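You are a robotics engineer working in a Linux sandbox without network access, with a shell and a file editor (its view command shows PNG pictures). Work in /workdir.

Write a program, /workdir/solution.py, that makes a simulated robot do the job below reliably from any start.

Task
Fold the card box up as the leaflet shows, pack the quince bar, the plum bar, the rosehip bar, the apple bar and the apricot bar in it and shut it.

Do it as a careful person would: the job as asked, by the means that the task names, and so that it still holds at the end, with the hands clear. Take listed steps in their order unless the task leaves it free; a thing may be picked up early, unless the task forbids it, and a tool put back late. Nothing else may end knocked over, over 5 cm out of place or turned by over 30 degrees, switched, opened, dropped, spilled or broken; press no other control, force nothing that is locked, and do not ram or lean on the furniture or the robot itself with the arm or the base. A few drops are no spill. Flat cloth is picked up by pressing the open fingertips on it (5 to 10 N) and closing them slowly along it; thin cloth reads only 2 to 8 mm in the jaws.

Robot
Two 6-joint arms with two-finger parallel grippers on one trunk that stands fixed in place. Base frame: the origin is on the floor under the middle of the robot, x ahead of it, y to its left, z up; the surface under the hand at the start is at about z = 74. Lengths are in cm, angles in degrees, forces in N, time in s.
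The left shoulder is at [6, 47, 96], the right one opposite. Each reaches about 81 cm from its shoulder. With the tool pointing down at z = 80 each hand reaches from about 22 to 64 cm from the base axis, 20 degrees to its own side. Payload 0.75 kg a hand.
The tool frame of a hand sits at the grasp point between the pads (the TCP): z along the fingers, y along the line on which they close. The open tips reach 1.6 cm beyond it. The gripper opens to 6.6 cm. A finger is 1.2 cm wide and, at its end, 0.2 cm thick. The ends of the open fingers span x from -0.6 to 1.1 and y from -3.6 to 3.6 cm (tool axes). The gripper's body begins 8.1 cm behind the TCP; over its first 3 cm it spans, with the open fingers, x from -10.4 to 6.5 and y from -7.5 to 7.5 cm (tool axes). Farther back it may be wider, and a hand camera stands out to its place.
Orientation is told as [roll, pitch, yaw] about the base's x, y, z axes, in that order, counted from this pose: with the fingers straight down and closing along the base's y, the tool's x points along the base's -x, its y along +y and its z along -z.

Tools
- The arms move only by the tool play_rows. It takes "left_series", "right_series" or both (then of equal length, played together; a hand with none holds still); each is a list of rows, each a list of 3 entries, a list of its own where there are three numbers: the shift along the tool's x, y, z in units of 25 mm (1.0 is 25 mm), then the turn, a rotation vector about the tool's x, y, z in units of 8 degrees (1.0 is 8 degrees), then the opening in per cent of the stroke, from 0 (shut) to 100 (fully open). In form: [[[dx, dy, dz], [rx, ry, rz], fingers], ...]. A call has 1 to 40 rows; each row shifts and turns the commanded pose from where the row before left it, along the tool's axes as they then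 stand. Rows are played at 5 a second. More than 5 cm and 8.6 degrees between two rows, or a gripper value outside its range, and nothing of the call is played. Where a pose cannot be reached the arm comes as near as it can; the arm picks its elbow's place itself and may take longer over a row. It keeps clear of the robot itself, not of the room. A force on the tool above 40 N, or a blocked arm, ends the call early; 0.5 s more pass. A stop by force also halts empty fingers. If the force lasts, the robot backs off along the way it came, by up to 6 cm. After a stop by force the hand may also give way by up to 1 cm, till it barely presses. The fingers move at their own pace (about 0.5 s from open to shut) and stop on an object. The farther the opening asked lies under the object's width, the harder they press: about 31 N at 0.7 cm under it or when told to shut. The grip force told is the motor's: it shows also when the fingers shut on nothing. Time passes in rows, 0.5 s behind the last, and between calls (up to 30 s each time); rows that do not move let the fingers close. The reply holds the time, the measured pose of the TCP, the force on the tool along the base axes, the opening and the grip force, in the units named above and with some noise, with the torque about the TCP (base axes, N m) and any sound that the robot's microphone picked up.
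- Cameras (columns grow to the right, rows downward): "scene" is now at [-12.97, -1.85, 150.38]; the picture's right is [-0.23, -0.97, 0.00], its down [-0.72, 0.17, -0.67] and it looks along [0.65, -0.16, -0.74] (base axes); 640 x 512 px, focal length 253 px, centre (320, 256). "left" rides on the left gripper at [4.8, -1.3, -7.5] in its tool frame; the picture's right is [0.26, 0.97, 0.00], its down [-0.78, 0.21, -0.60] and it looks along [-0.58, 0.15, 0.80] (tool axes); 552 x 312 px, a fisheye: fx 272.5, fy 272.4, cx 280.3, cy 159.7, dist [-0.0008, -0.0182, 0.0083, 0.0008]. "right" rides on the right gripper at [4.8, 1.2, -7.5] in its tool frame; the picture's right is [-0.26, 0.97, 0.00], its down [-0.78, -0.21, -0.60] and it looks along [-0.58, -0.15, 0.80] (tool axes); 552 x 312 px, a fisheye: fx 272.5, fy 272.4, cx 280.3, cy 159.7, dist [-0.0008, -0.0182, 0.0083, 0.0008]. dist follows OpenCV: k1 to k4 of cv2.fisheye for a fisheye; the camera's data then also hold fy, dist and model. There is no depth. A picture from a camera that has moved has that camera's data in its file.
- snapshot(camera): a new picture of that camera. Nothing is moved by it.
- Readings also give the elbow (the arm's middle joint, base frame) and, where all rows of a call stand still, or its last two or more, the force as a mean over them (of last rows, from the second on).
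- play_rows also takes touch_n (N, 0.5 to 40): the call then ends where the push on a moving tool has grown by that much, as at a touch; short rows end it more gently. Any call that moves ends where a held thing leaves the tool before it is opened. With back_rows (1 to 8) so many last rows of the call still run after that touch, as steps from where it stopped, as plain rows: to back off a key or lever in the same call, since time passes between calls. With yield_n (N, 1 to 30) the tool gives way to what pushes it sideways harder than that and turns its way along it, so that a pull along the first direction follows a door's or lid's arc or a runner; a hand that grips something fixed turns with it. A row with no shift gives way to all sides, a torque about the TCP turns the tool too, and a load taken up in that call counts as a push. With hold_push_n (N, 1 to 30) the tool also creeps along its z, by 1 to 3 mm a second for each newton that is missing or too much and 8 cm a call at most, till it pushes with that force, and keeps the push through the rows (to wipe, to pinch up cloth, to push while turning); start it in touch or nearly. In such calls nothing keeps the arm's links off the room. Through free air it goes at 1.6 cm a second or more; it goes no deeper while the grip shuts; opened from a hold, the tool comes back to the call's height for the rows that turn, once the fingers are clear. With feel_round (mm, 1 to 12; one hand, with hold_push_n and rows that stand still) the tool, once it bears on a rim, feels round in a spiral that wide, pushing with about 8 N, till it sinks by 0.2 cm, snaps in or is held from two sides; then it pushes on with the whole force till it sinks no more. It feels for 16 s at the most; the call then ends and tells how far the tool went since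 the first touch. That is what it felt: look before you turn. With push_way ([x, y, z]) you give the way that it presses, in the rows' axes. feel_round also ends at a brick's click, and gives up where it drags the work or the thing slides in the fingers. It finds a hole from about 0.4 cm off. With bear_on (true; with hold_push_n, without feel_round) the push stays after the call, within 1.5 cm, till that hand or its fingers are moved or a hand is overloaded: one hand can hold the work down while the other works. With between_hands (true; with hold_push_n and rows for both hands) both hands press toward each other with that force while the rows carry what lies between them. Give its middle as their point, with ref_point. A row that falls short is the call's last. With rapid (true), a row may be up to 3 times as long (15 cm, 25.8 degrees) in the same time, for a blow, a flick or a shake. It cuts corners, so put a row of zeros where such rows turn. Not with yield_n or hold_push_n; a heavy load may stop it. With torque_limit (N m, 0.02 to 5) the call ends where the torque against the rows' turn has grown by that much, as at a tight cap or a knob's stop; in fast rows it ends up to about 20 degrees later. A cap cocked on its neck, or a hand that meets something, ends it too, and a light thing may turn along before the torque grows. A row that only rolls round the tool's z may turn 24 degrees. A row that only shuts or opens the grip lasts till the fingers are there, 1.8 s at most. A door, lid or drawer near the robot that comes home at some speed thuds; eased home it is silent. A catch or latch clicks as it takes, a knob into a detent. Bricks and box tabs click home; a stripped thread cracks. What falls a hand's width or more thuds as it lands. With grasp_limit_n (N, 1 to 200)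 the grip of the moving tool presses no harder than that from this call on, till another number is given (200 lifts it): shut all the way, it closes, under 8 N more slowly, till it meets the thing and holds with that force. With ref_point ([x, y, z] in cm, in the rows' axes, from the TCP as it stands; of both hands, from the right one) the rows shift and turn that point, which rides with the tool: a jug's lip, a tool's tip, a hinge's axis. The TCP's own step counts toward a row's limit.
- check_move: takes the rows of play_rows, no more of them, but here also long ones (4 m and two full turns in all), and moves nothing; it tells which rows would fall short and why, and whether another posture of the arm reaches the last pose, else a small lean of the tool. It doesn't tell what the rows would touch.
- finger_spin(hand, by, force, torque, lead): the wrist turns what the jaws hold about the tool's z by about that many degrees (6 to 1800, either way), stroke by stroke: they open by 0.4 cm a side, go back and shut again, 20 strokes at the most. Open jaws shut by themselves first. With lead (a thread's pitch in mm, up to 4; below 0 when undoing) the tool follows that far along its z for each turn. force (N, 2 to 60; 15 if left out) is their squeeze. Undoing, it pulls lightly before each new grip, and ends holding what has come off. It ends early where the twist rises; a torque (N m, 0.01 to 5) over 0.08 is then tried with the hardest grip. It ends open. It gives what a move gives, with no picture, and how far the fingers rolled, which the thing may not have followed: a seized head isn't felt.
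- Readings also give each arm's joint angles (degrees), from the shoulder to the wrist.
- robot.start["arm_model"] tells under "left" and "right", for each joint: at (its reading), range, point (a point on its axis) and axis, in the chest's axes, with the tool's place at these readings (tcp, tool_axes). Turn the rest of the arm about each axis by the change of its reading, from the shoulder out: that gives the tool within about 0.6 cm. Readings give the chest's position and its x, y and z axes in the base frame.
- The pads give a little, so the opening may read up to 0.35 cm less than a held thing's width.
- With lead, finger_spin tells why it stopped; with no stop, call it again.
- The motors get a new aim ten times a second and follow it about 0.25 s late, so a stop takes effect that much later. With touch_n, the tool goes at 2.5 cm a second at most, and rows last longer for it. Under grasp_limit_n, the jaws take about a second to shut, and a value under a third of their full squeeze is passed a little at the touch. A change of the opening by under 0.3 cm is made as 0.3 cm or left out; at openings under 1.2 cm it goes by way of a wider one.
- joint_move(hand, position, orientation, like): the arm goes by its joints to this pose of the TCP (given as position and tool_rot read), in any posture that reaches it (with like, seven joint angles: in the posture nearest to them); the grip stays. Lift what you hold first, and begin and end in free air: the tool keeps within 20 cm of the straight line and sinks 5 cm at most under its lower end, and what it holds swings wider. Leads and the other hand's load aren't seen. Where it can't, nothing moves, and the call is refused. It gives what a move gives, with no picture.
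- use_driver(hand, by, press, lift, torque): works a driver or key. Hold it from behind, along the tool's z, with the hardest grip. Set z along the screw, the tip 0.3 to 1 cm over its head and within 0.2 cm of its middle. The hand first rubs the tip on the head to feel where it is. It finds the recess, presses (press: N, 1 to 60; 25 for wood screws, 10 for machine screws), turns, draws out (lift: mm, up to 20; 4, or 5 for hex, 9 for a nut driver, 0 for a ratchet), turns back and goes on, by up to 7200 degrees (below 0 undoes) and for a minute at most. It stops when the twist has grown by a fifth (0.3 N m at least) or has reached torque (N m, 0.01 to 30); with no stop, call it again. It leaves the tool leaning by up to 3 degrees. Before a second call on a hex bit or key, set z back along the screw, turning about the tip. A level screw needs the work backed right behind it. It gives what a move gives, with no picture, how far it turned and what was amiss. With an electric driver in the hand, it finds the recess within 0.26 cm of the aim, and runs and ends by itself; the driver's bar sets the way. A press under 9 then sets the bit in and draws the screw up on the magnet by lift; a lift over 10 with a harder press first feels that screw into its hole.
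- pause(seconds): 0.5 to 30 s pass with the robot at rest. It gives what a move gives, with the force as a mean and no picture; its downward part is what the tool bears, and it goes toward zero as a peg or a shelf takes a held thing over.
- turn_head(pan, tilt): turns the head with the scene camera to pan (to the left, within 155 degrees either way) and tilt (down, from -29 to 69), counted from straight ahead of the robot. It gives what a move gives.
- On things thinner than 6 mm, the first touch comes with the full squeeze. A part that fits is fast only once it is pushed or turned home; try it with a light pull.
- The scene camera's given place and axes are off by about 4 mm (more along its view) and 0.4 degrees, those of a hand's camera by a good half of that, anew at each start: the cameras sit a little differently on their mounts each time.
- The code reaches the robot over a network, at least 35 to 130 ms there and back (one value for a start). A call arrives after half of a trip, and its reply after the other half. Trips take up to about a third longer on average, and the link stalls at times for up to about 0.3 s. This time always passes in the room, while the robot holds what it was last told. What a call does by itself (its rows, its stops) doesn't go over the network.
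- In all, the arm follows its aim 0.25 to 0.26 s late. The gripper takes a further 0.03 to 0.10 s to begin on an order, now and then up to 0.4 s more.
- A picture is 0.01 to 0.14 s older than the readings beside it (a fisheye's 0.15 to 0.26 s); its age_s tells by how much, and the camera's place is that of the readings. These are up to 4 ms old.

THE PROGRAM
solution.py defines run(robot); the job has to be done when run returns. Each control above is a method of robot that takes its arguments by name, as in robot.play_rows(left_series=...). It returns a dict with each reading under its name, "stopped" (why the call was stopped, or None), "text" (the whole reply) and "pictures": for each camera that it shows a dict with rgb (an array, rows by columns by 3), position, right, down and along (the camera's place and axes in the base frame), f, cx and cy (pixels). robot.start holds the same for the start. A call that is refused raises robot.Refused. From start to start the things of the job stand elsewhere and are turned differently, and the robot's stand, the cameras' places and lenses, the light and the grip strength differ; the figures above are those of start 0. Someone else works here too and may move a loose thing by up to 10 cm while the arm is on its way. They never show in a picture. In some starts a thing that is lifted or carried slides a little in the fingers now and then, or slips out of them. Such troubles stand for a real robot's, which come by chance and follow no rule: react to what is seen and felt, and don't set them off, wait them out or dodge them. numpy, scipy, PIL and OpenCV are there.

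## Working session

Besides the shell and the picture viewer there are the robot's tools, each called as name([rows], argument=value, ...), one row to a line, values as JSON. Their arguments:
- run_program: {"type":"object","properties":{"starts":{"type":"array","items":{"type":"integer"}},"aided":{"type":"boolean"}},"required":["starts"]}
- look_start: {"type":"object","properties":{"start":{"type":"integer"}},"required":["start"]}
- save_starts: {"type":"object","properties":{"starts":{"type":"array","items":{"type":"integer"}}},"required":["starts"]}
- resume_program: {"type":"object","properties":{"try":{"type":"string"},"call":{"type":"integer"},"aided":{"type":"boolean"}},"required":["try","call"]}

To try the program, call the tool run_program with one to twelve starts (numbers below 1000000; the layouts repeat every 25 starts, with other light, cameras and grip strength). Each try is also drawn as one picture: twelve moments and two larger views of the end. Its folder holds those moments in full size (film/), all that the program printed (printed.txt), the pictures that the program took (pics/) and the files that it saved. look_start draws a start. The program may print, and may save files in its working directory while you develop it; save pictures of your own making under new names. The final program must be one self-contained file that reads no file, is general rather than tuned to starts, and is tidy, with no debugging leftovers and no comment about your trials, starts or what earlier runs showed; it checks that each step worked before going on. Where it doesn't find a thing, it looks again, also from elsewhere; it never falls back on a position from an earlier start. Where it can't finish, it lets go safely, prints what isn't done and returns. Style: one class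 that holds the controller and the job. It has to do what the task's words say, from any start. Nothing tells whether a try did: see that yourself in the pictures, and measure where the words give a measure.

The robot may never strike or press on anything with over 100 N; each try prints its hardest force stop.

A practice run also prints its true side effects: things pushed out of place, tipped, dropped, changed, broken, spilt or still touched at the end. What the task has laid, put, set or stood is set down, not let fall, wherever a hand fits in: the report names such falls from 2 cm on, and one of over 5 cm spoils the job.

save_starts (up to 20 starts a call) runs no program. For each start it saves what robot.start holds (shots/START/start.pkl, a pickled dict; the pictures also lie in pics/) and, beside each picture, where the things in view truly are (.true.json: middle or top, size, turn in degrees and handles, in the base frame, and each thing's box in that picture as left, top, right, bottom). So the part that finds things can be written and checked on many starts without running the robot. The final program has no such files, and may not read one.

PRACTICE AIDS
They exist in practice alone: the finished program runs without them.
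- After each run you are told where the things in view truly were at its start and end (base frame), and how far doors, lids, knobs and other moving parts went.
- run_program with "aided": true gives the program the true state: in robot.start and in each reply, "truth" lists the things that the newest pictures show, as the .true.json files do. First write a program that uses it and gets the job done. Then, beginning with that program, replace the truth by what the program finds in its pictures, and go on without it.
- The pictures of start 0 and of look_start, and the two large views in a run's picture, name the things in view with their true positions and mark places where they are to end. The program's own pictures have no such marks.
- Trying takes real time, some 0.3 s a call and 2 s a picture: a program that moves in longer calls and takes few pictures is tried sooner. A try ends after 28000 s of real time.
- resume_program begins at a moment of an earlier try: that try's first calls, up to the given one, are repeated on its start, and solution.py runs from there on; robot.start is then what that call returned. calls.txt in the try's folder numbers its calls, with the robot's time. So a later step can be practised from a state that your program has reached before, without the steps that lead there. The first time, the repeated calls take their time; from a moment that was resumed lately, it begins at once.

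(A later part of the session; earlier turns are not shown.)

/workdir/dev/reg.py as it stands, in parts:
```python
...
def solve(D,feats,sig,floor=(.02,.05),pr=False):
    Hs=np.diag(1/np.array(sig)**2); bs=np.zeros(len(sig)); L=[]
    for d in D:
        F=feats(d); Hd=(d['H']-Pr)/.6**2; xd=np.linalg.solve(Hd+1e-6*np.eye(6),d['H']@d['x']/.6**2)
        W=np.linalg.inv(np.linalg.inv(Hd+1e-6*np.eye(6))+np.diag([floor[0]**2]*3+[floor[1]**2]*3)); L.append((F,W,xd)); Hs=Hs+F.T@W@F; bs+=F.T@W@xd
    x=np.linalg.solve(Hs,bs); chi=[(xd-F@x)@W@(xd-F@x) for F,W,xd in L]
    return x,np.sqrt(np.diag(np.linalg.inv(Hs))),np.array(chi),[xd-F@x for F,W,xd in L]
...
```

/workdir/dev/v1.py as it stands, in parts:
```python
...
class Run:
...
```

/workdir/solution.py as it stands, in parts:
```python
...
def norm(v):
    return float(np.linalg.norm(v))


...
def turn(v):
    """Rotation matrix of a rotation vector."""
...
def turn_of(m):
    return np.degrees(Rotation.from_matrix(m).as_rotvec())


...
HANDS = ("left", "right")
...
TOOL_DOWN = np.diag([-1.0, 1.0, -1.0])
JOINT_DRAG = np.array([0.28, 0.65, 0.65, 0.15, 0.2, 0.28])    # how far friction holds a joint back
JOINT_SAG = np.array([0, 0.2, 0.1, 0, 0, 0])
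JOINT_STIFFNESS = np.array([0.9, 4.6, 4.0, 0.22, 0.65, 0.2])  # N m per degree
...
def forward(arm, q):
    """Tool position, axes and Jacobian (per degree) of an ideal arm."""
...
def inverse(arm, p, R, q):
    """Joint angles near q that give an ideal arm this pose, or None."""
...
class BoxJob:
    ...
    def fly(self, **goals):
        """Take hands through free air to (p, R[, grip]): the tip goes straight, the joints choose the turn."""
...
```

```bash
cd /workdir; ls runs/065_start9; cat > /tmp/t2.py <<'EOF'
exec(open('/workdir/dev/v1.py').read())
np.set_printoptions(precision=2,suppress=True,linewidth=200)
JOINT_K=JOINT_STIFFNESS
src=open('/workdir/solution.py').read().split('\n')
def grav(a,q,back):
    p,R,J=forward(a,q); # torque of 1N down at a point 'back' cm behind the TCP
    r=-back*R[:,2]; Jp=J[:3]+np.radians(np.cross(J[3:].T,r)).T
    return np.degrees(Jp.T@(-Z))/100
for name in ('065_start0','065_start6','065_start9','065_start22'):
    r=Run(name)
    for h in HANDS:
        a=r.arms[h]; D=[]
        for n,hh,w,q,way,load,read in r.P['track']:
            if hh!=h or norm(load)>0: continue
            line=int(w.split('<')[0].split(':')[1]) if ':' in w else 0
            if '.fly(' not in src[line-1]: continue
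            D.append((q,way,read-(q+way*JOINT_DRAG-JOINT_SAG),grav(a,q,10),read-q,n))
        q,way,e,g,e0,ns=[np.array(x) for x in zip(*D)]
        J=np.array([forward(a,x)[2][:3] for x in q])
        cart=lambda e: np.einsum('nij,nj->ni',J,e)
        print(name,h,len(D),'now: mean',cart(e0).mean(0),'std',cart(e0).std(0),'joint rms',np.sqrt((e0**2).mean(0)))
        res=np.zeros_like(e); C=[]
        for j in range(6):
            A=np.c_[way[:,j],g[:,j]/JOINT_K[j],np.ones(len(q))]; c=np.linalg.solve(A.T@A+np.diag([.01,.01,.01]),A.T@e[:,j]); res[:,j]=e[:,j]-A@c; C.append(c)
        C=np.array(C); print('   drag',-C[:,0],'grav N',C[:,1],'const',C[:,2]); print('   res',res.std(0),'cart',cart(res).std(0))
EOF
python3 /tmp/t2.py
```

```text
all.txt
calls.txt
film
film.png
log.pkl
pics
printed.txt
solution.py
065_start0 left 41 now: mean [-0.14 -0.1  -0.05] std [0.16 0.14 0.21] joint rms [0.31 0.51 0.57 0.68 0.4  0.6 ]
   drag [0.09 0.63 0.45 0.21 0.38 0.25] grav N [ 0.   11.92  2.48  0.32 -3.23  0.04] const [-0.01 -1.    0.11  0.45 -0.12 -0.31]
   res [0.24 0.29 0.51 0.52 0.34 0.51] cart [0.15 0.15 0.18]
065_start0 right 65 now: mean [-0.18  0.07 -0.03] std [0.11 0.15 0.12] joint rms [0.42 0.52 0.61 0.74 0.39 0.6 ]
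   drag [0.05 0.4  0.49 0.23 0.21 0.33] grav N [ 0.    1.87  1.29 -0.3  -0.55  0.02] const [-0.19 -0.26  0.43  0.64 -0.2  -0.43]
   res [0.28 0.3  0.42 0.37 0.33 0.43] cart [0.13 0.18 0.15]
065_start6 left 44 now: mean [-0.1   0.13 -0.33] std [0.23 0.18 0.45] joint rms [0.21 0.63 0.51 0.48 0.3  0.34]
   drag [0.24 0.6  0.49 0.19 0.31 0.32] grav N [ 0.   12.1   2.27  1.34  0.57  0.  ] const [-0.03 -0.67  0.23 -0.08 -0.13  0.  ]
   res [0.2  0.46 0.4  0.42 0.25 0.34] cart [0.22 0.16 0.4 ]
065_start6 right 69 now: mean [-0.12  0.05 -0.11] std [0.16 0.12 0.29] joint rms [0.4  0.44 0.48 0.74 0.31 0.64]
   drag [0.14 0.43 0.49 0.19 0.24 0.23] grav N [ 0.   -0.42  1.47 -0.16  0.02  0.01] const [-0.2   0.14  0.35  0.51 -0.18 -0.37]
   res [0.31 0.38 0.32 0.53 0.24 0.51] cart [0.15 0.14 0.29]
065_start9 left 47 now: mean [-0.1   0.21 -0.62] std [0.33 1.19 0.6 ] joint rms [1.66 0.82 0.76 1.32 0.4  1.55]
   drag [0.43 0.62 0.73 0.68 0.21 0.86] grav N [ 0.   15.7   5.79 -1.17  5.14  0.  ] const [ 0.16 -0.83 -0.01 -0.87 -0.03  0.45]
   res [1.64 0.49 0.68 0.76 0.33 1.34] cart [0.33 1.18 0.28]
065_start9 right 29 now: mean [-0.1  -0.03 -0.18] std [0.16 0.13 0.34] joint rms [0.2  0.51 0.38 0.55 0.25 0.44]
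   drag [0.17 0.36 0.5  0.32 0.24 0.31] grav N [ 0.    3.07  0.37 -0.37 -1.23  0.  ] const [-0.02  0.03  0.34  0.12 -0.14 -0.05]
   res [0.17 0.38 0.27 0.53 0.22 0.44] cart [0.14 0.13 0.31]
065_start22 left 32 now: mean [-0.09 -0.09  0.01] std [0.14 0.15 0.29] joint rms [0.26 0.56 0.45 0.67 0.32 0.55]
   drag [0.19 0.61 0.5  0.12 0.39 0.31] grav N [ 0.   10.97  2.89  0.42 -1.5  -0.  ] const [-0.05 -0.98  0.03  0.48 -0.12 -0.28]
   res [0.24 0.29 0.39 0.48 0.23 0.47] cart [0.12 0.18 0.24]
065_start22 right 65 now: mean [-0.23 -0.06 -0.38] std [0.15 0.17 0.35] joint rms [0.24 0.47 0.61 0.41 0.28 0.4 ]
   drag [0.24 0.4  0.66 0.11 0.27 0.35] grav N [0.   3.6  3.95 0.42 0.88 0.  ] const [-0.01  0.1   0.33  0.11 -0.09 -0.08]
   res [0.23 0.31 0.35 0.4  0.24 0.38] cart [0.14 0.15 0.25]
```

```bash
cd /workdir; grep -v " snap " runs/065_start22/all.txt | grep -E " l e|stopped|^==|CHECK" | sed -E 's/<[<a-z_>]*:[0-9]*//; s/ box .*(stopped.*)/ \1/; s/ box .*//; s/  */ /g' | cut -c1-170 | sed -n '12,110p'
```

```text
== 1 clear the work area
51 pick:830 l e[ 0.1 -0.3 0.2] F[-8 7 3] w6.6/0
54 pick:840 l e[ 0.1 -0.2 0.1] F[-6 7 5] w6.6/0
55 pick:842 l e[ 0.1 -0.3 0.1] F[-2 1 2] w5.6/5
56 set_down:851 l e[-0. -0.2 0.1] F[ 1 0 -7] w5.6/4
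57 set_down:852 l e[ 0. -0.2 0.2] F[ 7 -6 -8] w5.6/4
58 set_down:854 l e[0.2 0. 0.1] F[-5 4 5] w5.6/4
59 set_down:856 l e[ 0.2 -0.1 0.1] F[-5 4 3] w6.3/0
60 set_down:857 l e[ 0.1 -0.2 0.3] F[-2 2 -7] w6.3/0
61 rest:652 l e[-0.1 -0.1 0.2] F[-1 0 -6] w6.6/0
63 pick:830 l e[ 0. -0.3 0.2] F[-7 13 2] w6.6/0
66 pick:840 l e[ 0.2 -0.2 0.1] F[-8 12 4] w6.6/0
67 pick:842 l e[ 0.4 -0.3 0.1] F[ 1 -2 2] w4.4/5
68 set_down:851 l e[ 0. -0.1 -0.1] F[-1 0 -6] w4.4/5
69 set_down:852 l e[-0.1 -0.1 -0.1] F[11 -6 -6] w4.4/5
70 set_down:854 l e[-0. -0.1 0.1] F[-6 4 5] w4.4/5
71 set_down:856 l e[ 0.3 -0.3 0.2] F[ 0 -1 1] w5.0/0
72 set_down:857 l e[-0. -0.2 0.1] F[-1 1 -6] w5.0/0
73 rest:652 l e[-0.2 -0.1 0.1] F[ 7 -3 2] w6.5/0
75 pick:830 l e[-0.1 -0.2 0.1] F[-9 9 3] w6.5/0
78 pick:840 l e[ 0.1 -0.4 0.3] F[-8 5 4] w6.5/0
79 pick:842 l e[ 0.2 -0.5 0.3] F[-4 3 3] w5.5/5
80 set_down:851 l e[-0.1 -0.2 -0.3] F[ 0 0 -7] w5.5/5
81 set_down:852 l e[-0.2 -0.1 -0.3] F[12 -7 -6] w5.5/5
82 set_down:854 l e[-0. -0.2 0.2] F[-11 6 8] w5.5/5
83 set_down:856 l e[ 0. -0.1 -0.1] F[-12 6 2] w6.2/0
84 set_down:857 l e[-0. -0.2 -0.2] F[-3 1 -6] w6.2/0
85 rest:652 l e[-0.1 -0.1 0.1] F[ 6 -4 2] w6.6/0
87 pick:830 l e[ 0. -0.2 0.2] F[-7 10 2] w6.6/0
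90 pick:840 l e[ 0.1 -0.2 0.1] F[-7 11 5] w6.6/0
91 pick:842 l e[ 0.1 -0.4 0.1] F[-2 4 3] w4.2/7
92 set_down:851 l e[-0.1 -0. -0.5] F[ 0 1 -6] w4.2/7
93 set_down:852 l e[ 0.1 -0.3 0.3] F[ 6 -5 -5] w4.2/7
94 set_down:854 l e[ 0.2 -0.3 0.1] F[-6 2 5] w4.2/6
95 set_down:856 l e[ 0.4 -0.4 0.2] F[-3 3 4] w4.9/0
96 set_down:857 l e[ 0.2 -0.3 0.4] F[-2 1 -7] w4.9/0
97 rest:652 l e[-0.1 -0.1 0.2] F[ 0 1 -6] w6.6/0
99 pick:830 l e[-0.2 -0.2 0.2] F[-9 8 5] w6.6/0
102 pick:840 l e[-0. -0.2 0. ] F[-14 14 7] w6.6/0
103 pick:842 l e[ 0.1 -0.3 0.2] F[-2 1 2] w5.7/8
104 set_down:851 l e[-0.4 -0. -0.9] F[ 15 -15 -8] w5.6/7
105 set_down:852 l e[ 0. -0.3 0.1] F[ 9 -2 -6] w5.6/7
106 set_down:854 l e[ 0.2 -0.3 0.2] F[-8 2 8] w5.6/7
107 set_down:856 l e[ 0.3 -0.3 0.1] F[-7 1 4] w6.3/0
108 set_down:857 l e[-0.1 -0.4 0.2] F[ 4 -3 -6] w6.3/0
109 rest:652 l e[-0.3 -0.1 0.2] F[ 8 -2 2] w6.3/0
111 pick:830 l e[ 0.2 -0.2 0.3] F[-4 4 4] w6.3/0
114 pick:840 l e[ 0.3 -0.3 0.3] F[-5 4 6] w6.3/0
115 pick:842 l e[ 0.4 -0.3 0.3] F[-5 6 4] w4.2/10
116 set_down:851 l e[-0.1 -0.2 0.2] F[ 5 -6 -8] w4.2/6
117 set_down:852 l e[-0.1 -0.2 -0. ] F[ 2 -1 3] w4.2/6
118 set_down:854 l e[ 0.1 -0.2 0.3] F[-12 4 8] w4.2/6
119 set_down:856 l e[ 0.2 -0.2 0.1] F[-9 2 4] w4.9/0
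120 set_down:857 l e[ 0. -0.2 0.1] F[-2 0 -6] w4.9/0
121 rest:652 l e[-0.2 -0.1 0.2] F[ 8 -1 1] w6.6/0
== 2 fold the near side
132 take_inner_wall:967 l e[-0.1 -0.1 0.2] F[-7 8 4] w6.6/0
135 take_inner_wall:974 l e[-0.1 -0.2 0.2] F[-5 7 5] w6.6/0
136 take_inner_wall:975 l e[ 0. -0.1 0. ] F[-7 19 5] w6.6/0
137 take_inner_wall:976 l e[-0.9 -0.8 0. ] F[-3 11 7] w6.6/0
138 take_inner_wall:978 l e[-0.5 -0.4 0.4] F[-8 14 5] w6.6/0
139 take_inner_wall:979 l e[-0. 0.2 -0.2] F[ 0 -2 3] w3.1/0
140 take_inner_wall:980 l e[ 0. 0.2 -0.2] F[-2 1 1] w0.2/33
143 place:1012 l e[ 0.3 -0.1 0.3] F[-10 9 6] w0.2/32
145 pinch_upright:1025 l e[ 0.1 -0.1 0.2] F[-12 7 6] w0.2/32
149 pinch_upright:1034 r e[-0.1 0.4 0.1] F[0 0 1] w1.4/4 stopped in row 3 (right hand): the held thing left the tool; the commanded pose is now the measured one
150 pinch_upright:1034 l e[ 0.3 0.2 -0.1] F[12 -9 -8] w0.2/33 r e[-0.2 0.3 0.1] F[ 2 10 -4] w1.4/4
152 pinch_upright:1038 l e[0.3 0.3 0. ] F[-2 5 -4] w0.2/34 r e[0.4 0.2 0.8] F[-8 -9 19] w0.2/33
== 3 fold the far side
171 place:1012 l e[0.2 0. 0.3] F[-10 11 7] w0.2/33
173 pinch_upright:1025 l e[-0.1 0.2 -0.3] F[10 -8 -9] w0.2/33
179 pinch_upright:1038 l e[0.2 0.1 0.2] F[-12 12 6] w0.2/33 r e[-0.4 -0.3 -0.3] F[ 2 -1 15] w0.2/33
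== 4 fold the far front ear
197 place:1012 l e[-0.1 -0.2 0.3] F[-9 11 6] w0.2/33
202 fold_ear:1125 l e[-0.4 0.9 -2. ] F[-4 4 0] w0.2/33 r e[-0.2 0.2 -0.5] F[-4 -4 -1] w0.0/26 stopped in row 8 (right hand): the held thing left the tool; the commanded p
203 fold_ear:1125 l e[-0.4 0.6 -1.7] F[-3 2 -3] w0.2/32 r e[0.1 0.4 0.6] F[ 7 6 -6] w0.0/26
204 fold_ear:1125 l e[-0.3 0.5 -1.5] F[-1 2 -3] w0.2/33 r e[0.3 0.5 0.8] F[14 9 -2] w0.0/25
205 fold_ear:1125 l e[-0. -0.2 0.2] F[-7 10 5] w0.2/33 r e[0.1 0.1 0.2] F[-11 -7 4] w0.0/25
 CHECK the far front ear slipped from the fingers
210 recover:1326 l e[ 0.1 -0.3 0.3] F[-6 6 2] w0.2/33
== 4 fold the far front ear
216 place:1012 l e[ 0.1 -0.2 0.4] F[-8 10 6] w0.2/33
221 fold_ear:1125 l e[-0.2 0.4 -0.8] F[ 3 -3 7] w0.2/33 r e[-0.7 0.3 -1.3] F[14 13 -8] w0.2/34
222 fold_ear:1125 l e[-0.3 0.4 -0.9] F[ 1 -3 7] w0.2/34 r e[-0.6 0.3 -1.1] F[14 12 -8] w0.2/33
223 fold_ear:1125 l e[-0.5 -0.7 0.4] F[-8 8 4] w0.2/33 r e[-0.4 0.4 -0.5] F[-10 -3 4] w0.3/33
== 5 fold the far back ear
234 place:1012 l e[ 0.2 -0.1 0.3] F[-9 10 6] w0.2/33
== 6 fold the near front ear
251 place:1012 l e[ 0.2 -0.1 0.5] F[-8 5 6] w0.2/33
256 fold_ear:1125 l e[-0.4 0. -0.6] F[ 3 -6 7] w0.2/33 r e[-0.7 0.1 -0.8] F[ 7 16 -9] w0.2/32
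257 fold_ear:1125 l e[-0.3 0.2 -0.7] F[ 4 -4 5] w0.2/34 r e[-0.9 0.2 -0.6] F[-10 -8 -3] w0.2/33
258 fold_ear:1125 l e[-0.5 -0.7 0.4] F[-7 5 3] w0.2/33 r e[-0.9 0.1 -0.8] F[ 8 11 -8] w0.3/33
== 7 fold the near back ear
269 place:1012 l e[ 0. -0.2 0.3] F[-9 6 6] w0.2/33
== 8 lock the front wall
286 place:1012 l e[ 0.3 -0.3 0.6] F[-6 4 5] w0.2/33
290 fold_front_wall:1162 l e[0.7 0.4 0.3] F[-7 13 3] w0.2/33
292 fold_front_wall:1164 l e[0.7 0.1 0.4] F[ 13 -12 -5] w0.2/33
293 fold_front_wall:1165 l e[0.5 0.4 0.1] F[ 7 -6 -4] w2.0/0
```

```bash
cd /workdir; grep -v " snap " runs/065_start22/all.txt | sed -E 's/<[<a-z_>]*:[0-9]*//; s/ (R|L|RF|LF|RB|LB)=-?[0-9]+//g; s/  */ /g' | cut -c1-200 | awk '/^== 8/{p=1} /^== 10/{p=0} p'; grep -n "stopped" runs/065_start{0,6,9,22}/all.txt | sed -E 's/ box .*(stopped.*)/ \1/' | cut -c1-330 | head -30
```

```text
== 8 lock the front wall
286 place:1012 l e[ 0.3 -0.3 0.6] F[-6 4 5] w0.2/33 box [37. -7.6 0.3] [ 1 0 -5] F=12 T=11 I=16
 seen off [ 0.2 -0.05 -0.14]
288 press:669 r e[-0.3 -0.3 -0.6] F[-6 -7 3] w6.6/0 box [37.1 -7.6 0.2] [ 1 0 -5] F=12 T=11 I=16
289 press:670 r e[0. 0. 0.3] F[-5 -5 35] w6.6/0 box [37.5 -7.2 0. ] [ 0 0 -5] F=16 T=10 I=14
290 fold_front_wall:1162 l e[0.7 0.4 0.3] F[-7 13 3] w0.2/33 box [37.5 -7.2 0. ] [ 0 0 -4] F=55 T=12 I=16
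291 fold_front_wall:1163 box [37.5 -7.2 0. ] [ 0 0 -4] F=56 T=12 I=16
292 fold_front_wall:1164 l e[0.7 0.1 0.4] F[ 13 -12 -5] w0.2/33 box [37.5 -7.2 0. ] [ 0 0 -4] F=40 T=9 I=15
293 fold_front_wall:1165 l e[0.5 0.4 0.1] F[ 7 -6 -4] w2.0/0 box [37.5 -7.2 0. ] [ 0 0 -4] F=38 T=3 I=7
294 fold_front_wall:1167 l e[ 0.2 -0.3 0.5] F[-8 7 6] w0.0/26 box [37.5 -7.2 0. ] [ 0 0 -4] F=31 I=6
295 fold_front_wall:1168 l e[-0.1 -0.2 0.3] F[-8 11 4] w0.0/26 box [37.5 -7.2 0. ] [ 0 0 -4] F=88 T=5 I=9
296 fold_front_wall:1171 l e[-0.1 -0.4 0.3] F[-8 15 3] w1.8/0 box [37.5 -7.2 0. ] [ 0 0 -4] F=91 T=20 I=18
297 fold_front_wall:1171 l e[-0.1 -0.4 0.3] F[-7 13 4] w3.5/0 box [37.5 -7.2 0. ] [ 0 0 -4] F=91 T=42 I=18
298 fold_front_wall:1171 l e[-0.1 -0.4 0.4] F[-7 9 7] w5.1/1 box [37.5 -7.2 0. ] [ 0 0 -4] F=91 T=65 I=19
299 fold_front_wall:1171 l e[-0.1 -0.3 0.5] F[-7 10 6] w4.0/2 box [37.5 -7.2 0. ] [ 0 0 -4] F=90 T=85 I=20
300 fold_front_wall:1171 l e[0.1 0.2 0.1] F[-6 8 1] w2.6/2 box [37.5 -7.1 0. ] [ 0 0 -4] F=90 T=97 I=44 stopped in row 5 (left hand): the held thing left the tool; the commanded pose is now the measur
301 fold_front_wall:1171 l e[0.2 0.2 0.1] F[-2 4 1] w2.6/2 r e[0.1 0.1 0.4] F[2 1 2] w6.6/0 box [37.6 -7.2 0. ] [ 0 0 -4] F=90 T=97 I=44 stopped in row 1 (left hand): the held thing left the tool; the
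302 fold_front_wall:1171 l e[ 0.3 -0. 0.4] F[ 9 -11 0] w1.7/23 box [37.7 -7.2 0. ] [ 0 0 -5] F=88 T=97 I=60
303 fold_front_wall:1172 l e[ 0.3 -0.2 0.5] F[ 9 -13 -1] w2.7/1 box [37.7 -7.2 0. ] [ 0 0 -5] F=88 T=96 I=47
304 fold_front_wall:1173 l e[0.5 0.1 0.6] F[-10 17 9] w2.5/3 box [37.8 -7.6 0. ] [ 0 0 -5] F=88 T=97 I=53
305 fold_front_wall:1174 l e[ 0.4 -0.3 0.6] F[-8 21 6] w1.8/32 box [37.7 -8.4 0. ] [ 0 0 -4] F=88 T=90 I=70
306 fold_front_wall:1176 l e[-0.4 -1. 0.6] F[ 12 -16 -3] w1.1/33 box [37. -8.8 0.1] [-1 0 -4] F=90 T=70 I=108
307 fold_front_wall:1176 l e[-0.7 -1.3 0.7] F[-10 17 4] w0.8/25 box [36.5 -9.2 0.1] [ 0 0 -5] F=90 T=73 I=108
308 fold_front_wall:1176 l e[-0.8 -1.3 0.5] F[ 10 -17 -3] w1.0/30 box [36.5 -9.1 0.3] [-2 0 -5] F=90 T=71 I=109
309 fold_front_wall:1176 l e[-0.9 -1.3 0.6] F[-9 16 4] w0.8/25 box [36.4 -9.2 0. ] [ 0 0 -5] F=90 T=80 I=100 heard: click, click
310 fold_front_wall:1180 l e[-0.1 -0.5 0.4] F[-3 3 3] w3.3/0 box [36.4 -9.2 0.1] [ 0 0 -5] F=89 T=80 I=99
311 fold_front_wall:1181 l e[-0.2 -0.1 -0.1] F[-1 1 -5] w3.3/0 box [36.4 -9. 0.1] [ 0 0 -5] F=89 T=80 I=99
312 fold_front_wall:1182 r e[-0.2 0.2 -0. ] F[-1 -1 -7] w6.6/0 box [36.4 -9. 0.1] [ 0 0 -5] F=89 T=80 I=99
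313 rest:652 l e[-0.4 0. 0. ] F[ 7 -4 2] w6.6/0 r e[-0.1 0. 0.1] F[ 0 2 -6] w6.6/0 box [36.4 -9. 0.1] [ 0 0 -5] F=89 T=80 I=99
314 rest:658 l e[-0.4 0.3 -0.1] F[-1 1 1] w6.6/0 box [36.4 -9. 0.1] [ 0 0 -5] F=89 T=80 I=99
315 rest:658 r e[-0.1 -0.1 0.2] F[-4 -1 -4] w6.6/0 box [36.4 -9. 0.1] [ 0 0 -5] F=89 T=80 I=99
== 9 fold the near wing
 seen off [ 0.08 -0.12 0.41]
317 take_front_wall:999 l e[-0.5 0.5 -1.2] F[-8 14 2] w3.6/0 box [36.4 -9. 0.1] [ 0 0 -4] F=89 T=80 I=99
318 take_front_wall:1000 l e[-0.4 0.4 -0.9] F[ 2 -2 7] w3.6/0 box [36.4 -9.1 0. ] [ 0 0 -4] F=89 T=80 I=99
319 take_front_wall:1001 l e[-0.5 0.4 -0.9] F[-7 11 8] w0.8/33 box [36.4 -8.8 0.1] [ 0 0 -5] F=90 T=80 I=100
320 place:1012 l e[-0.5 0.5 -0.9] F[ 2 -2 5] w0.8/33 box [36. -3.2 0. ] [ 0 0 10] F=90 T=80 I=100
 seen off [ 0.06 -0.18 0.24]
322 pinch_upright:1025 l e[-0.2 0.4 -1. ] F[-9 12 2] w0.8/33 box [37.5 -3.1 3.8] [-2 19 11] F=90 T=80 I=101
 tipped: expected off [-0.76 -0.04 -0.04 0.27 0.59 -0.84] seen off [-0.1 -0.13 0.04 0.67 -0.39 0.36] 274
324 pinch_upright:1032 r e[-0.2 -0.3 -0.5] F[1 2 4] w5.0/0 box [37.5 -3.1 3.9] [-2 19 11] F=90 T=80 I=101
325 pinch_upright:1033 r e[-0.2 -0.1 -0.4] F[-4 -5 5] w5.0/0 box [37.6 -3.1 3.9] [-2 19 11] F=90 T=80 I=101
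326 pinch_upright:1034 r e[-0.3 -0.1 -0.4] F[-6 -6 2] w1.5/0 box [37.7 -3. 3.8] [-1 19 11] F=90 T=80 I=101
327 pinch_upright:1035 r e[-0.1 -0.1 -0.4] F[-6 -3 4] w0.7/20 box [37.8 -3. 3.7] [ 0 17 11] F=90 T=80 I=101 RW=20
328 pinch_upright:1038 l e[-0.4 0.5 -0.9] F[ 2 -2 6] w0.8/33 r e[ 0.2 -0. 0.5] F[-10 -8 26] w0.2/33 box [36.2 -3.1 0.1] [ 0 0 10] F=90 T=80 I=101 RW=89
329 fold_lid_part:1201 r e[0.5 0. 0.7] F[-3 -4 22] w0.2/32 box [36.2 -3.1 0.1] [ 0 0 10] F=90 T=80 I=101 RW=117
330 fold_lid_part:1203 box [36.2 -3.1 0.1] [ 0 0 10] F=90 T=80 I=101 RW=118
331 fold_lid_part:1204 r e[ 0. -0. 0.7] F[-4 0 22] w0.2/33 box [36.2 -3.1 0. ] [ 0 0 10] F=90 T=80 I=101 RW=74
332 fold_lid_part:1205 r e[-0. -0. 0.7] F[0 0 0] w2.0/0 box [36.2 -3.1 0. ] [ 0 0 10] F=90 T=80 I=101 RW=68
333 fold_lid_part:1206 r e[-0.1 -0.1 -0.3] F[ 0 0 -7] w2.0/0 box [36.2 -3.2 0.1] [ 0 0 10] F=90 T=80 I=101 RW=68
334 rest:652 r e[-0.2 -0. -0.3] F[-1 1 -6] w6.6/0 box [36.2 -3.2 0.1] [ 0 0 10] F=90 T=80 I=101 RW=68
 seen off [ 0.03 -0.13 0.09]
336 look_from:692 r e[-0.2 -0.1 -0.7] F[-9 -9 0] w6.6/0 box [36.2 -3.2 0.1] [ 0 0 10] F=90 T=80 I=101 RW=68
337 look_from:693 box [36.2 -3.2 0.1] [ 0 0 10] F=90 T=80 I=101 RW=68
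339 rest:652 r e[-0.2 -0.1 -0.4] F[8 3 2] w6.6/0 box [36.2 -3.2 0.1] [ 0 0 10] F=90 T=80 I=101 RW=68
 fold near wing seen 68 true 68
runs/065_start6/all.txt:330:287 fold_front_wall:1171  l e[ 0.1 -0.2  0.1] F[-5  6  1] w2.6/1 stopped in row 5 (left hand): the held thing left the tool; the commanded pose is now the measured one
runs/065_start6/all.txt:414:358 flatten_flap:1222<fold:1092  r e[-0.5 -0.4  0. ] F[5 2 4] w5.3/0 stopped in row 4 (right hand): the force on the tool passed its limit at 40 N (the readings are from after the stop); the commanded pose is now the measured one
runs/065_start6/all.txt:415:    CHECK stopped in row 4 (right hand): the force on the tool passed its limit at 40 N (the readings are from after the stop); the commanded pose is now the measured one
runs/065_start6/all.txt:439:378 flatten_flap:1224<fold:1092  r e[-0.6  1.  -6.2] F[5 2 3] w5.0/0 stopped in row 3 (right hand): the force on the tool passed its limit at 40 N (the readings are from after the stop); the commanded pose is now the measured one
runs/065_start6/all.txt:440:    CHECK stopped in row 3 (right hand): the force on the tool passed its limit at 40 N (the readings are from after the stop); the commanded pose is now the measured one
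runs/065_start9/all.txt:157:152 set_down:852<park:881  l e[-2.4 -7.7 -0.8] F[-5  3  2] w2.1/0 stopped in row 6 (left hand): the held thing left the tool; the commanded pose is now the measured one
runs/065_start9/all.txt:223:208 take_inner_wall:976<place:1009  l e[ 0.2  0.6 -0. ] F[11 -9 -3] w6.5/0 stopped in row 20 (right hand): the force on the tool passed its limit at 44 N (the readings are from after the stop); the commanded pose is now the measured one
runs/065_start9/all.txt:224:    CHECK stopped in row 20 (right hand): the force on the tool passed its limit at 44 N (the readings are from after the stop); the commanded pose is now the measured one
runs/065_start9/all.txt:249:229 take_inner_wall:975<place:1009  l e[ 0.3  0.  -0. ] F[ 11 -12  -4] w6.5/0 stopped in row 8 (right hand): the force on the tool passed its limit at 45 N (the readings are from after the stop); the commanded pose is now the measured one
runs/065_start9/all.txt:250:    CHECK stopped in row 8 (right hand): the force on the tool passed its limit at 45 N (the readings are from after the stop); the commanded pose is now the measured one
runs/065_start9/all.txt:278:253 take_inner_wall:979<place:1009  l e[2.1 0.9 0.5] F[-9  8  1] w5.0/0 stopped in row 2 (right hand): the force on the tool passed its limit at 45 N (the readings are from after the stop); the commanded pose is now the measured one
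runs/065_start9/all.txt:279:    CHECK stopped in row 2 (right hand): the force on the tool passed its limit at 45 N (the readings are from after the stop); the commanded pose is now the measured one
runs/065_start9/all.txt:284:258 let_go:1312<recover:1328  l e[ 0.2 -0.1  1.6] F[ 8 -6 -2] w0.0/24 stopped in row 2 (left hand): the force on the tool changed by as much as was asked; the commanded pose now lies on the row's line, as far along as the tool got
runs/065_start9/all.txt:285:    CHECK stopped in row 2 (left hand): the force on the tool changed by as much as was asked; the commanded pose now lies on the row's line, as far along as the tool got
runs/065_start22/all.txt:159:149 pinch_upright:1034<fold_side:1073  r e[-0.1  0.4  0.1] F[0 0 1] w1.4/4 stopped in row 3 (right hand): the held thing left the tool; the commanded pose is now the measured one
runs/065_start22/all.txt:221:202 fold_ear:1125<fold:1092  l e[-0.4  0.9 -2. ] F[-4  4  0] w0.2/33 r e[-0.2  0.2 -0.5] F[-4 -4 -1] w0.0/26 stopped in row 8 (right hand): the held thing left the tool; the commanded pose is now the measured one
runs/065_start22/all.txt:340:300 fold_front_wall:1171  l e[0.1 0.2 0.1] F[-6  8  1] w2.6/2 stopped in row 5 (left hand): the held thing left the tool; the commanded pose is now the measured one
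runs/065_start22/all.txt:341:301 fold_front_wall:1171  l e[0.2 0.2 0.1] F[-2  4  1] w2.6/2 r e[0.1 0.1 0.4] F[2 1 2] w6.6/0 stopped in row 1 (left hand): the held thing left the tool; the commanded pose is now the measured one
runs/065_start22/all.txt:420:367 flatten_flap:1222<fold:1092  r e[-0.5 -0.4  0.1] F[2 3 5] w5.3/0 stopped in row 4 (right hand): the force on the tool passed its limit at 40 N (the readings are from after the stop); the commanded pose is now the measured one
runs/065_start22/all.txt:421:    CHECK stopped in row 4 (right hand): the force on the tool passed its limit at 40 N (the readings are from after the stop); the commanded pose is now the measured one
runs/065_start22/all.txt:441:383 flatten_flap:1222<fold:1092  r e[-0.4 -0.6  0.2] F[4 2 5] w4.6/0 stopped in row 2 (right hand): the force on the tool passed its limit at 40 N (the readings are from after the stop); the commanded pose is now the measured one
runs/065_start22/all.txt:442:    CHECK stopped in row 2 (right hand): the force on the tool passed its limit at 40 N (the readings are from after the stop); the commanded pose is now the measured one
runs/065_start22/all.txt:461:398 flatten_flap:1222<fold:1092  r e[-0.6 -0.1  0.1] F[2 1 4] w4.9/0 stopped in row 4 (right hand): the force on the tool passed its limit at 40 N (the readings are from after the stop); the commanded pose is now the measured one
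runs/065_start22/all.txt:462:    CHECK stopped in row 4 (right hand): the force on the tool passed its limit at 40 N (the readings are from after the stop); the commanded pose is now the measured one
runs/065_start22/all.txt:482:414 flatten_flap:1222<fold:1092  r e[-0.5 -0.4  0.1] F[4 3 2] w4.1/0 stopped in row 2 (right hand): the force on the tool passed its limit at 40 N (the readings are from after the stop); the commanded pose is now the measured one
runs/065_start22/all.txt:483:    CHECK stopped in row 2 (right hand): the force on the tool passed its limit at 40 N (the readings are from after the stop); the commanded pose is now the measured one
```

```bash
cd /workdir; cat > /tmp/t3.py <<'EOF'
exec(open('/workdir/dev/v1.py').read())
np.set_printoptions(precision=2,suppress=True,linewidth=200)
src=open('/workdir/runs/065_start9/solution.py').read().split('\n')
def eul(R): return Rotation.from_matrix(R@TOOL_DOWN).as_euler('xyz',degrees=True)
SIG=np.array([.2,.35,.4,.45,.3,.45])
for name in ('065_start0','065_start6','065_start9','065_start22'):
    r=Run(name); L=r.L
    for h in HANDS:
        a=r.arms[h]; ep=[(0,'start',(a.p0,a.R0),None)]
        for i,(nm,kw,rep) in enumerate(L):
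            if nm=='joint_move' and kw['hand']==h:
                R=Rotation.from_euler('xyz',kw['orientation'],degrees=True).as_matrix()@TOOL_DOWN
                ep.append((i,'jm',(np.array(kw['position']),R),forward(a,r.q(i,h))[:2]))
            elif nm=='play_rows' and rep['stopped']: ep.append((i,'stop '+str([k[0] for k in kw if 'series' in k])+rep['stopped'][16:45],forward(a,r.q(i,h))[:2],None))
        for (i0,kind,(p0,R0),meas),nxt in zip(ep,ep[1:]+[(1e9,)]):
            D=[]
            for n,hh,w,q,way,load,read in r.P['track']:
                if hh!=h or norm(load)>0 or not i0<n<nxt[0]: continue
                line=int(w.split('<')[0].split(':')[1]) if ':' in w else 0
                if '.fly(' not in src[line-1]: continue
                s=q+way*JOINT_DRAG-JOINT_SAG; p,R,J=forward(a,s)
                M=np.eye(6); d=p-p0; M[:3,3:]=-np.radians(np.array([[0,-d[2],d[1]],[d[2],0,-d[0]],[-d[1],d[0],0]]))
                D.append((np.linalg.solve(J,M)/SIG[:,None],(read-q)/SIG))
            if len(D)<5: continue
            A=np.vstack([d[0] for d in D]); b=np.concatenate([d[1] for d in D]); x=np.linalg.lstsq(A,b,rcond=None)[0]
            print(name[4:],h,i0,kind,len(D),'T',x,'rms %.2f -> %.2f'%(np.sqrt((b**2).mean()),np.sqrt(((b-A@x)**2).mean())),'eul',eul(R0),*(('meas-req',meas[0]-p0,turn_of(meas[1]@R0.T)) if meas else ()))
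EOF
python3 /tmp/t3.py
```

```text
start0 left 0 start 41 T [-0.03 -0.    0.3  -0.67 -0.27  0.  ] rms 1.43 -> 1.14 eul [ 0.95  0.69 -0.18]
start0 right 0 start 65 T [-0.02  0.12  0.5   0.87 -0.17 -0.13] rms 1.59 -> 0.94 eul [-1.15  0.66  0.34]
start6 left 0 start 23 T [ 0.09 -0.02  0.27 -0.11 -0.57  0.01] rms 1.01 -> 0.86 eul [ 0.41  1.03 -0.2 ]
start6 left 422 jm 18 T [-0.09  0.08 -0.27  0.48  0.44  0.04] rms 1.14 -> 0.89 eul [-1.98 -1.52  1.1 ] meas-req [-0.18  0.23 -0.37] [0.07 0.62 0.  ]
start6 right 0 start 44 T [ 0.08  0.07  0.64  0.95 -0.36 -0.09] rms 1.60 -> 0.71 eul [-1.04  0.9   0.32]
start6 right 306 jm 9 T [-0.11 -0.05 -0.4  -0.22  0.57  0.11] rms 0.99 -> 0.52 eul [ 5.39 -2.31 -5.69] meas-req [-0.47  0.06 -0.55] [0.01 1.11 0.19]
start6 right 382 jm 10 T [-0.18  0.04 -0.3   0.01  0.63  0.14] rms 1.00 -> 0.72 eul [ 5.4  -0.98 -5.77] meas-req [-0.2  -0.06 -0.32] [0.36 0.54 0.08]
start9 left 0 start 33 T [ 0.04  0.12  0.6   1.04 -0.44  0.04] rms 1.96 -> 1.12 eul [-0.71  1.48  0.2 ]
start9 left 157 jm 6 T [-0.06  0.08 -0.32  0.49  0.43 -0.03] rms 1.14 -> 0.81 eul [0.1  0.29 0.32] meas-req [-0.22  0.15 -0.34] [0.2  0.61 0.18]
start9 right 0 start 12 T [ 0.09  0.    0.43  0.38 -0.64 -0.1 ] rms 1.26 -> 1.04 eul [-0.55  0.93  0.33]
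start9 right 177 jm 5 T [-0.09 -0.03 -0.34 -0.34  0.57  0.05] rms 0.89 -> 0.50 eul [-2.15 -1.67  2.14] meas-req [-0.27 -0.01 -0.45] [-0.28  0.76 -0.04]
start22 left 0 start 29 T [ 0.03 -0.06  0.4  -0.66 -0.23  0.1 ] rms 1.19 -> 0.85 eul [ 1.1   0.85 -0.31]
start22 right 0 start 14 T [-0.01  0.09  0.25  0.52 -0.29 -0.08] rms 0.95 -> 0.70 eul [-0.78  0.92  0.23]
start22 right 165 jm 7 T [-0.09 -0.08 -0.32 -0.3   0.68  0.02] rms 0.98 -> 0.64 eul [ 1.22 -1.7  -1.16] meas-req [-0.31 -0.18 -0.71] [-0.19  1.3  -0.25]
start22 right 209 jm 19 T [-0.23 -0.09 -0.25 -0.37  0.47 -0.11] rms 1.15 -> 0.78 eul [ 0.67 -0.48 -1.06] meas-req [-0.01 -0.   -0.12] [-0.07  0.08  0.06]
start22 right 315 jm 9 T [-0.17 -0.02 -0.39 -0.27  0.6  -0.05] rms 1.01 -> 0.54 eul [ 0.92 -1.76 -0.51] meas-req [-0.42  0.01 -0.61] [-0.01  1.16  0.11]
```

```bash
cd /workdir; cat > /tmp/t4.py <<'EOF'
exec(open('/workdir/dev/v1.py').read())
np.set_printoptions(precision=2,suppress=True,linewidth=200)
def eul(R): return Rotation.from_matrix(R@TOOL_DOWN).as_euler('xyz',degrees=True)
def samples(name):
    "exact command by replaying the rows"
    r=Run(name); L=r.L; src=open(r.d+'/solution.py').read().split('\n'); out={}
    for h in HANDS:
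        a=r.arms[h]; cmd=(a.p0.copy(),TOOL_DOWN.copy()); first=True; T={(n,hh):(w,q,way,load,read) for n,hh,w,q,way,load,read in r.P['track']}; D=[]; kind='start'
        for i,(nm,kw,rep) in enumerate(L):
            if nm=='joint_move' and kw['hand']==h:
                cmd=(np.array(kw['position']),Rotation.from_euler('xyz',kw['orientation'],degrees=True).as_matrix()@TOOL_DOWN); kind='jm'
            elif nm=='play_rows':
                if rep['stopped']: cmd=forward(a,r.q(i,h))[:2]; kind='stop' if h+'_series' in kw else 'other'; continue
                for s,t,_ in kw.get(h+'_series',[]): cmd=cmd[0]+cmd[1]@np.array(s)*2.5,cmd[1]@turn(np.array(t)*8)
                if (i,h) in T:
                    w,q,way,load,read=T[i,h]; line=int(w.split('<')[0].split(':')[1]) if ':' in w else 0
                    if norm(load)==0 and '.fly(' in src[line-1]:
                        qc=inverse(a,*cmd,q); D.append(dict(n=i,kind=kind,qc=qc,read=read,way=way,w=w,q=q))
        out[h]=a,D
    return out
if __name__=='__main__':
    S={n:samples(n) for n in ('065_start0','065_start6','065_start9','065_start22')}
    pickle.dump(S,open('/tmp/S.pkl','wb'))
    for n in S:
        for h in HANDS:
            a,D=S[n][h]; print(n,h,a.p0,a.q0,{k:sum(d['kind']==k for d in D) for k in ('start','jm','stop','other')})
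    a=S['065_start0']['left'][0]; print(a.points,a.axes,a.p0)
EOF
python3 /tmp/t4.py
```

```text
065_start0 left [ 32.35  14.27 105.24] [51.18 12.8  74.78 -0.03 93.62 50.95] {'start': 41, 'jm': 0, 'stop': 0, 'other': 0}
065_start0 right [27.98 -6.62 94.4 ] [61.42 23.11 80.17  0.06 78.07 61.01] {'start': 65, 'jm': 0, 'stop': 0, 'other': 0}
065_start6 left [44.08 30.1  99.11] [23.91 12.81 86.54  0.06 81.8  23.65] {'start': 23, 'jm': 19, 'stop': 1, 'other': 1}
065_start6 right [34.52 -6.45 96.89] [54.82 29.94 64.24  0.17 87.22 54.43] {'start': 44, 'jm': 22, 'stop': 2, 'other': 1}
065_start9 left [ 37.03  65.72 102.65] [-31.03   1.97  94.06  -0.17  85.65 -30.85] {'start': 33, 'jm': 8, 'stop': 5, 'other': 0}
065_start9 right [ 43.77 -25.15  97.72] [30.06 17.03 83.04  0.01 81.05 29.68] {'start': 12, 'jm': 11, 'stop': 0, 'other': 6}
065_start22 left [34.33  7.94 99.19] [54.03 26.63 65.3   0.08 89.49 53.66] {'start': 29, 'jm': 1, 'stop': 1, 'other': 1}
065_start22 right [ 35.35 -22.21 102.53] [40.16  5.82 89.46  0.02 85.96 39.87] {'start': 14, 'jm': 44, 'stop': 7, 'other': 0}
[[  6.    46.99  91.2 ]
 [  6.    46.99  96.01]
 [ 13.81  37.29 123.94]
 [ 26.33  21.72 124.79]
 [ 32.6   13.93 125.21]
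 [ 32.46  14.11 114.74]] [[ 0.    0.   -1.  ]
 [ 0.78  0.63  0.  ]
 [ 0.78  0.63  0.  ]
 [-0.63  0.78 -0.04]
 [ 0.78  0.63  0.  ]
 [ 0.01 -0.02  1.  ]] [ 32.35  14.27 105.24]
```

```bash
cd /workdir; cat > /tmp/t5.py <<'EOF'
exec(open('/workdir/dev/v1.py').read())
np.set_printoptions(precision=2,suppress=True,linewidth=200)
S=pickle.load(open('/tmp/S.pkl','rb'))
def chain(arm,q):
    rot, shift, points, axes = np.eye(3), np.zeros(3), [], []
    for point, axis, angle in zip(arm.points, arm.axes, q - arm.q0):
        points.append(rot @ point + shift); axes.append(rot @ axis); rot = rot @ turn(axis * angle); shift = points[-1] - rot @ point
    return np.array(points),np.array(axes),rot@arm.p0+shift,rot@arm.R0
def lever(P,A,j,x): return np.cross(x-P[j],-Z)@A[j]/100
keys=[(n,h) for n in S for h in HANDS]
rows=[]
for k,(n,h) in enumerate(keys):
    a,D=S[n][h]
    for d in D:
        if d['kind'] not in('start','jm'): continue
        P,A,p,R=chain(a,d['qc']); J=forward(a,d['qc'])[2]; Ji=np.linalg.inv(J)
        F=np.array([[lever(P,A,j,x) for x in (P[2],P[4],p)]+[lever(P,A,j,p+10*R[:,0])-lever(P,A,j,p)] for j in range(6)])
        e=d['read']-d['qc']
        if abs(e).max()<4: rows.append((k,d['kind']=='start',d['way'],F,Ji[:,:3],e,J,d))
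use={1:(0,1,2),2:(1,2),3:(2,3),4:(2,3),5:(3,)}
cols=[(j,f) for j in use for f in use[j]]
A=[];b=[]
for k,st,way,F,Ji,e,J,d in rows:
    M=np.zeros((6,6+len(cols)+3*len(keys))); M[:,:6]=-np.diag(way)
    for c,(j,f) in enumerate(cols): M[j,6+c]=F[j,f]
    if st: M[:,6+len(cols)+3*k:][:,:3]=Ji
    A.append(M); b.append(e)
A=np.array(A);b=np.array(b); W=1/np.array([.2,.3,.3,.35,.25,.35])
x=np.linalg.lstsq((A*W[:,None]).reshape(-1,A.shape[2]),(b*W).ravel(),rcond=None)[0]
print('drag',x[:6]); print({c:round(v,2) for c,v in zip(cols,x[6:])}); print(x[6+len(cols):].reshape(-1,3))
res=b-A@x; K=np.array([r[0] for r in rows]); J=np.array([r[6] for r in rows]); c=np.einsum('nij,nj->ni',J,res); way=np.array([r[2] for r in rows]); sag=A[:,:,6:6+len(cols)]@x[6:6+len(cols)]
print('res',res.std(0),c.std(0)); print('sag mean',sag.mean(0),'std',sag.std(0))
for k,kk in enumerate(keys):
    m=K==k; print(kk,'drag',x[:6]-(res[m]*way[m]).sum(0)/(way[m]**2).sum(0),'mean',res[m].mean(0),'cart',c[m,:3].mean(0),c[m,:3].std(0))
EOF
python3 /tmp/t5.py
```

```text
drag [0.23 0.72 0.59 0.16 0.2  0.35]
{(1, 0): np.float64(2.17), (1, 1): np.float64(-0.09), (1, 2): np.float64(1.26), (2, 1): np.float64(3.03), (2, 2): np.float64(-0.77), (3, 2): np.float64(3.39), (3, 3): np.float64(0.04), (4, 2): np.float64(2.45), (4, 3): np.float64(0.57), (5, 3): np.float64(-1.32)}
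[[ 0.02  0.03  0.69]
 [ 0.24  0.19  0.93]
 [ 0.14  0.05  0.67]
 [ 0.36  0.03  1.01]
 [ 0.29  0.05  1.02]
 [ 0.17 -0.08  0.78]
 [ 0.18 -0.03  0.96]
 [ 0.13  0.09  0.72]]
res [0.17 0.24 0.29 0.28 0.22 0.3 ] [0.13 0.13 0.14 0.21 0.26 0.3 ]
sag mean [ 0.    0.68  0.59 -0.04 -0.07  0.01] std [0.   0.39 0.1  0.18 0.11 0.04]
('065_start0', 'left') drag [0.19 0.7  0.52 0.2  0.22 0.34] mean [ 0.11 -0.08 -0.04  0.04 -0.   -0.13] cart [-0.06 -0.09  0.07] [0.14 0.11 0.14]
('065_start0', 'right') drag [0.19 0.67 0.62 0.14 0.16 0.32] mean [ 0.11  0.03 -0.04 -0.18  0.01 -0.15] cart [-0.02  0.01 -0.  ] [0.13 0.13 0.12]
('065_start6', 'left') drag [0.26 0.71 0.53 0.19 0.24 0.39] mean [ 0.08 -0.06 -0.01  0.04 -0.03 -0.05] cart [-0.03 -0.05  0.04] [0.1  0.13 0.15]
('065_start6', 'right') drag [0.26 0.73 0.61 0.15 0.21 0.29] mean [ 0.12  0.04 -0.02  0.15  0.   -0.15] cart [-0.04  0.1   0.01] [0.11 0.09 0.09]
('065_start9', 'left') drag [0.2  0.82 0.52 0.08 0.18 0.39] mean [ 0.01  0.12  0.13  0.37  0.06 -0.08] cart [-0.16 -0.02 -0.14] [0.13 0.11 0.2 ]
('065_start9', 'right') drag [0.22 0.69 0.49 0.24 0.14 0.29] mean [ 0.14  0.04 -0.05 -0.05 -0.09 -0.04] cart [-0.    0.1   0.01] [0.13 0.08 0.13]
('065_start22', 'left') drag [0.2  0.77 0.66 0.17 0.22 0.43] mean [ 0.15 -0.01 -0.08  0.07  0.05 -0.16] cart [-0.09 -0.12  0.05] [0.13 0.08 0.12]
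('065_start22', 'right') drag [0.3  0.7  0.69 0.16 0.22 0.39] mean [ 0.06 -0.03  0.08 -0.02 -0.01  0.  ] cart [-0.04 -0.   -0.01] [0.09 0.08 0.1 ]
```

```bash
cd /workdir; cat >> /tmp/t5.py <<'EOF'
print('--- after stops: read-cmd, minus model')
for k,(n,h) in enumerate(keys):
    a,D=S[n][h]
    for d in D:
        if d['kind'] in('start','jm'): continue
        P,A_,p,R=chain(a,d['qc']); J=forward(a,d['qc'])[2]
        F=np.array([[lever(P,A_,j,x_) for x_ in (P[2],P[4],p)]+[lever(P,A_,j,p+10*R[:,0])-lever(P,A_,j,p)] for j in range(6)])
        m=-x[:6]*d['way']
        for c,(j,f) in enumerate(cols): m[j]+=F[j,f]*x[6+c]
        e=d['read']-d['qc']-m; print(n[4:],h,d['n'],d['kind'],d['w'][:12],e,(J@e)[:3])
EOF
python3 /tmp/t5.py | sed -n '/after stops/,$p'
```

```text
--- after stops: read-cmd, minus model
start6 left 304 stop rest:652<fol [-0.73 -1.06  0.55  1.07 -0.65 -1.15] [-0.08 -0.    0.2 ]
start6 left 421 other rest:652<let [-0.65 -1.17  0.46  1.04 -0.76 -0.98] [-0.01 -0.05  0.3 ]
start6 right 304 other rest:652<fol [-0.13 -0.8  -0.04  0.76 -0.16 -0.34] [0.02 0.2  0.41]
start6 right 361 stop rest:652<let [-0.65 -0.81  0.43  0.84 -0.64 -1.23] [ 0.01 -0.02  0.17]
start6 right 381 stop rest:652<let [-0.62 -0.91  0.42  0.93 -0.58 -0.92] [-0.01  0.02  0.22]
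start9 left 153 stop set_down:852 [-0.05 -0.84 -0.41  0.43 -0.02 -0.14] [ 0.53 -0.2   0.86]
start9 left 156 stop rest:652<let [ 0.07 -1.27  0.43  0.16 -0.55  0.18] [-0.09 -0.06  0.35]
start9 left 215 stop rest:652<let [-0.56 -0.48 -0.38  0.85 -0.1  -1.14] [ 0.18 -0.1   0.41]
start9 left 236 stop rest:652<let [-1.52 -0.77 -0.8   0.46  0.43 -1.48] [0.38 0.42 0.75]
start9 left 261 stop rest:652<let [-0.64 -1.59  0.13  1.25  0.36 -0.62] [-0.28 -0.05  0.64]
start9 right 153 other set_down:852 [-0.3   0.18 -0.3   0.16 -0.12 -0.34] [ 0.21 -0.04  0.06]
start9 right 172 other press:669<dr [ 0.17 -0.18 -0.7  -0.17 -0.13  0.14] [0.42 0.34 0.52]
start9 right 176 other rest:652<dra [-0.07 -0.61 -0.52  0.01 -0.02 -0.1 ] [0.23 0.02 0.55]
start9 right 211 other rest:652<let [-0.01 -0.83 -0.05  0.42 -0.34 -0.  ] [0.07 0.16 0.41]
start9 right 232 other rest:652<let [-0.18 -0.75 -0.79  0.53  0.29 -0.13] [0.21 0.14 0.74]
start9 right 256 other rest:652<let [-0.24 -0.55 -0.43  0.48  0.03 -0.47] [0.15 0.08 0.47]
start22 left 313 stop rest:652<fol [-0.39 -1.3   0.36  0.9  -0.36 -0.75] [-0.15 -0.08  0.38]
start22 left 422 other rest:652<let [-0.62 -1.11  0.48  0.76 -0.73 -0.83] [-0.03  0.03  0.23]
start22 right 164 stop rest:652<fol [-0.53 -0.36 -0.4   1.08  0.07 -1.07] [0.13 0.14 0.38]
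start22 right 208 stop rest:652<let [-0.32 -0.76  0.05  0.77 -0.45 -0.49] [0.09 0.13 0.33]
start22 right 313 stop rest:652<fol [-0.2  -0.52 -0.3   0.49  0.01 -0.32] [0.11 0.09 0.41]
start22 right 370 stop rest:652<let [-0.92 -0.5   0.03  0.65 -0.34 -1.38] [ 0.13 -0.18  0.22]
start22 right 386 stop rest:652<let [-0.1  -0.53  0.23  0.63 -0.64 -0.37] [0.06 0.18 0.13]
start22 right 401 stop rest:652<let [-0.76 -0.57  0.14  0.8  -0.71 -1.19] [ 0.18 -0.05  0.2 ]
start22 right 417 stop rest:652<let [-0.31 -0.67 -0.08  0.31 -0.12 -0.27] [ 0.07 -0.02  0.35]
```

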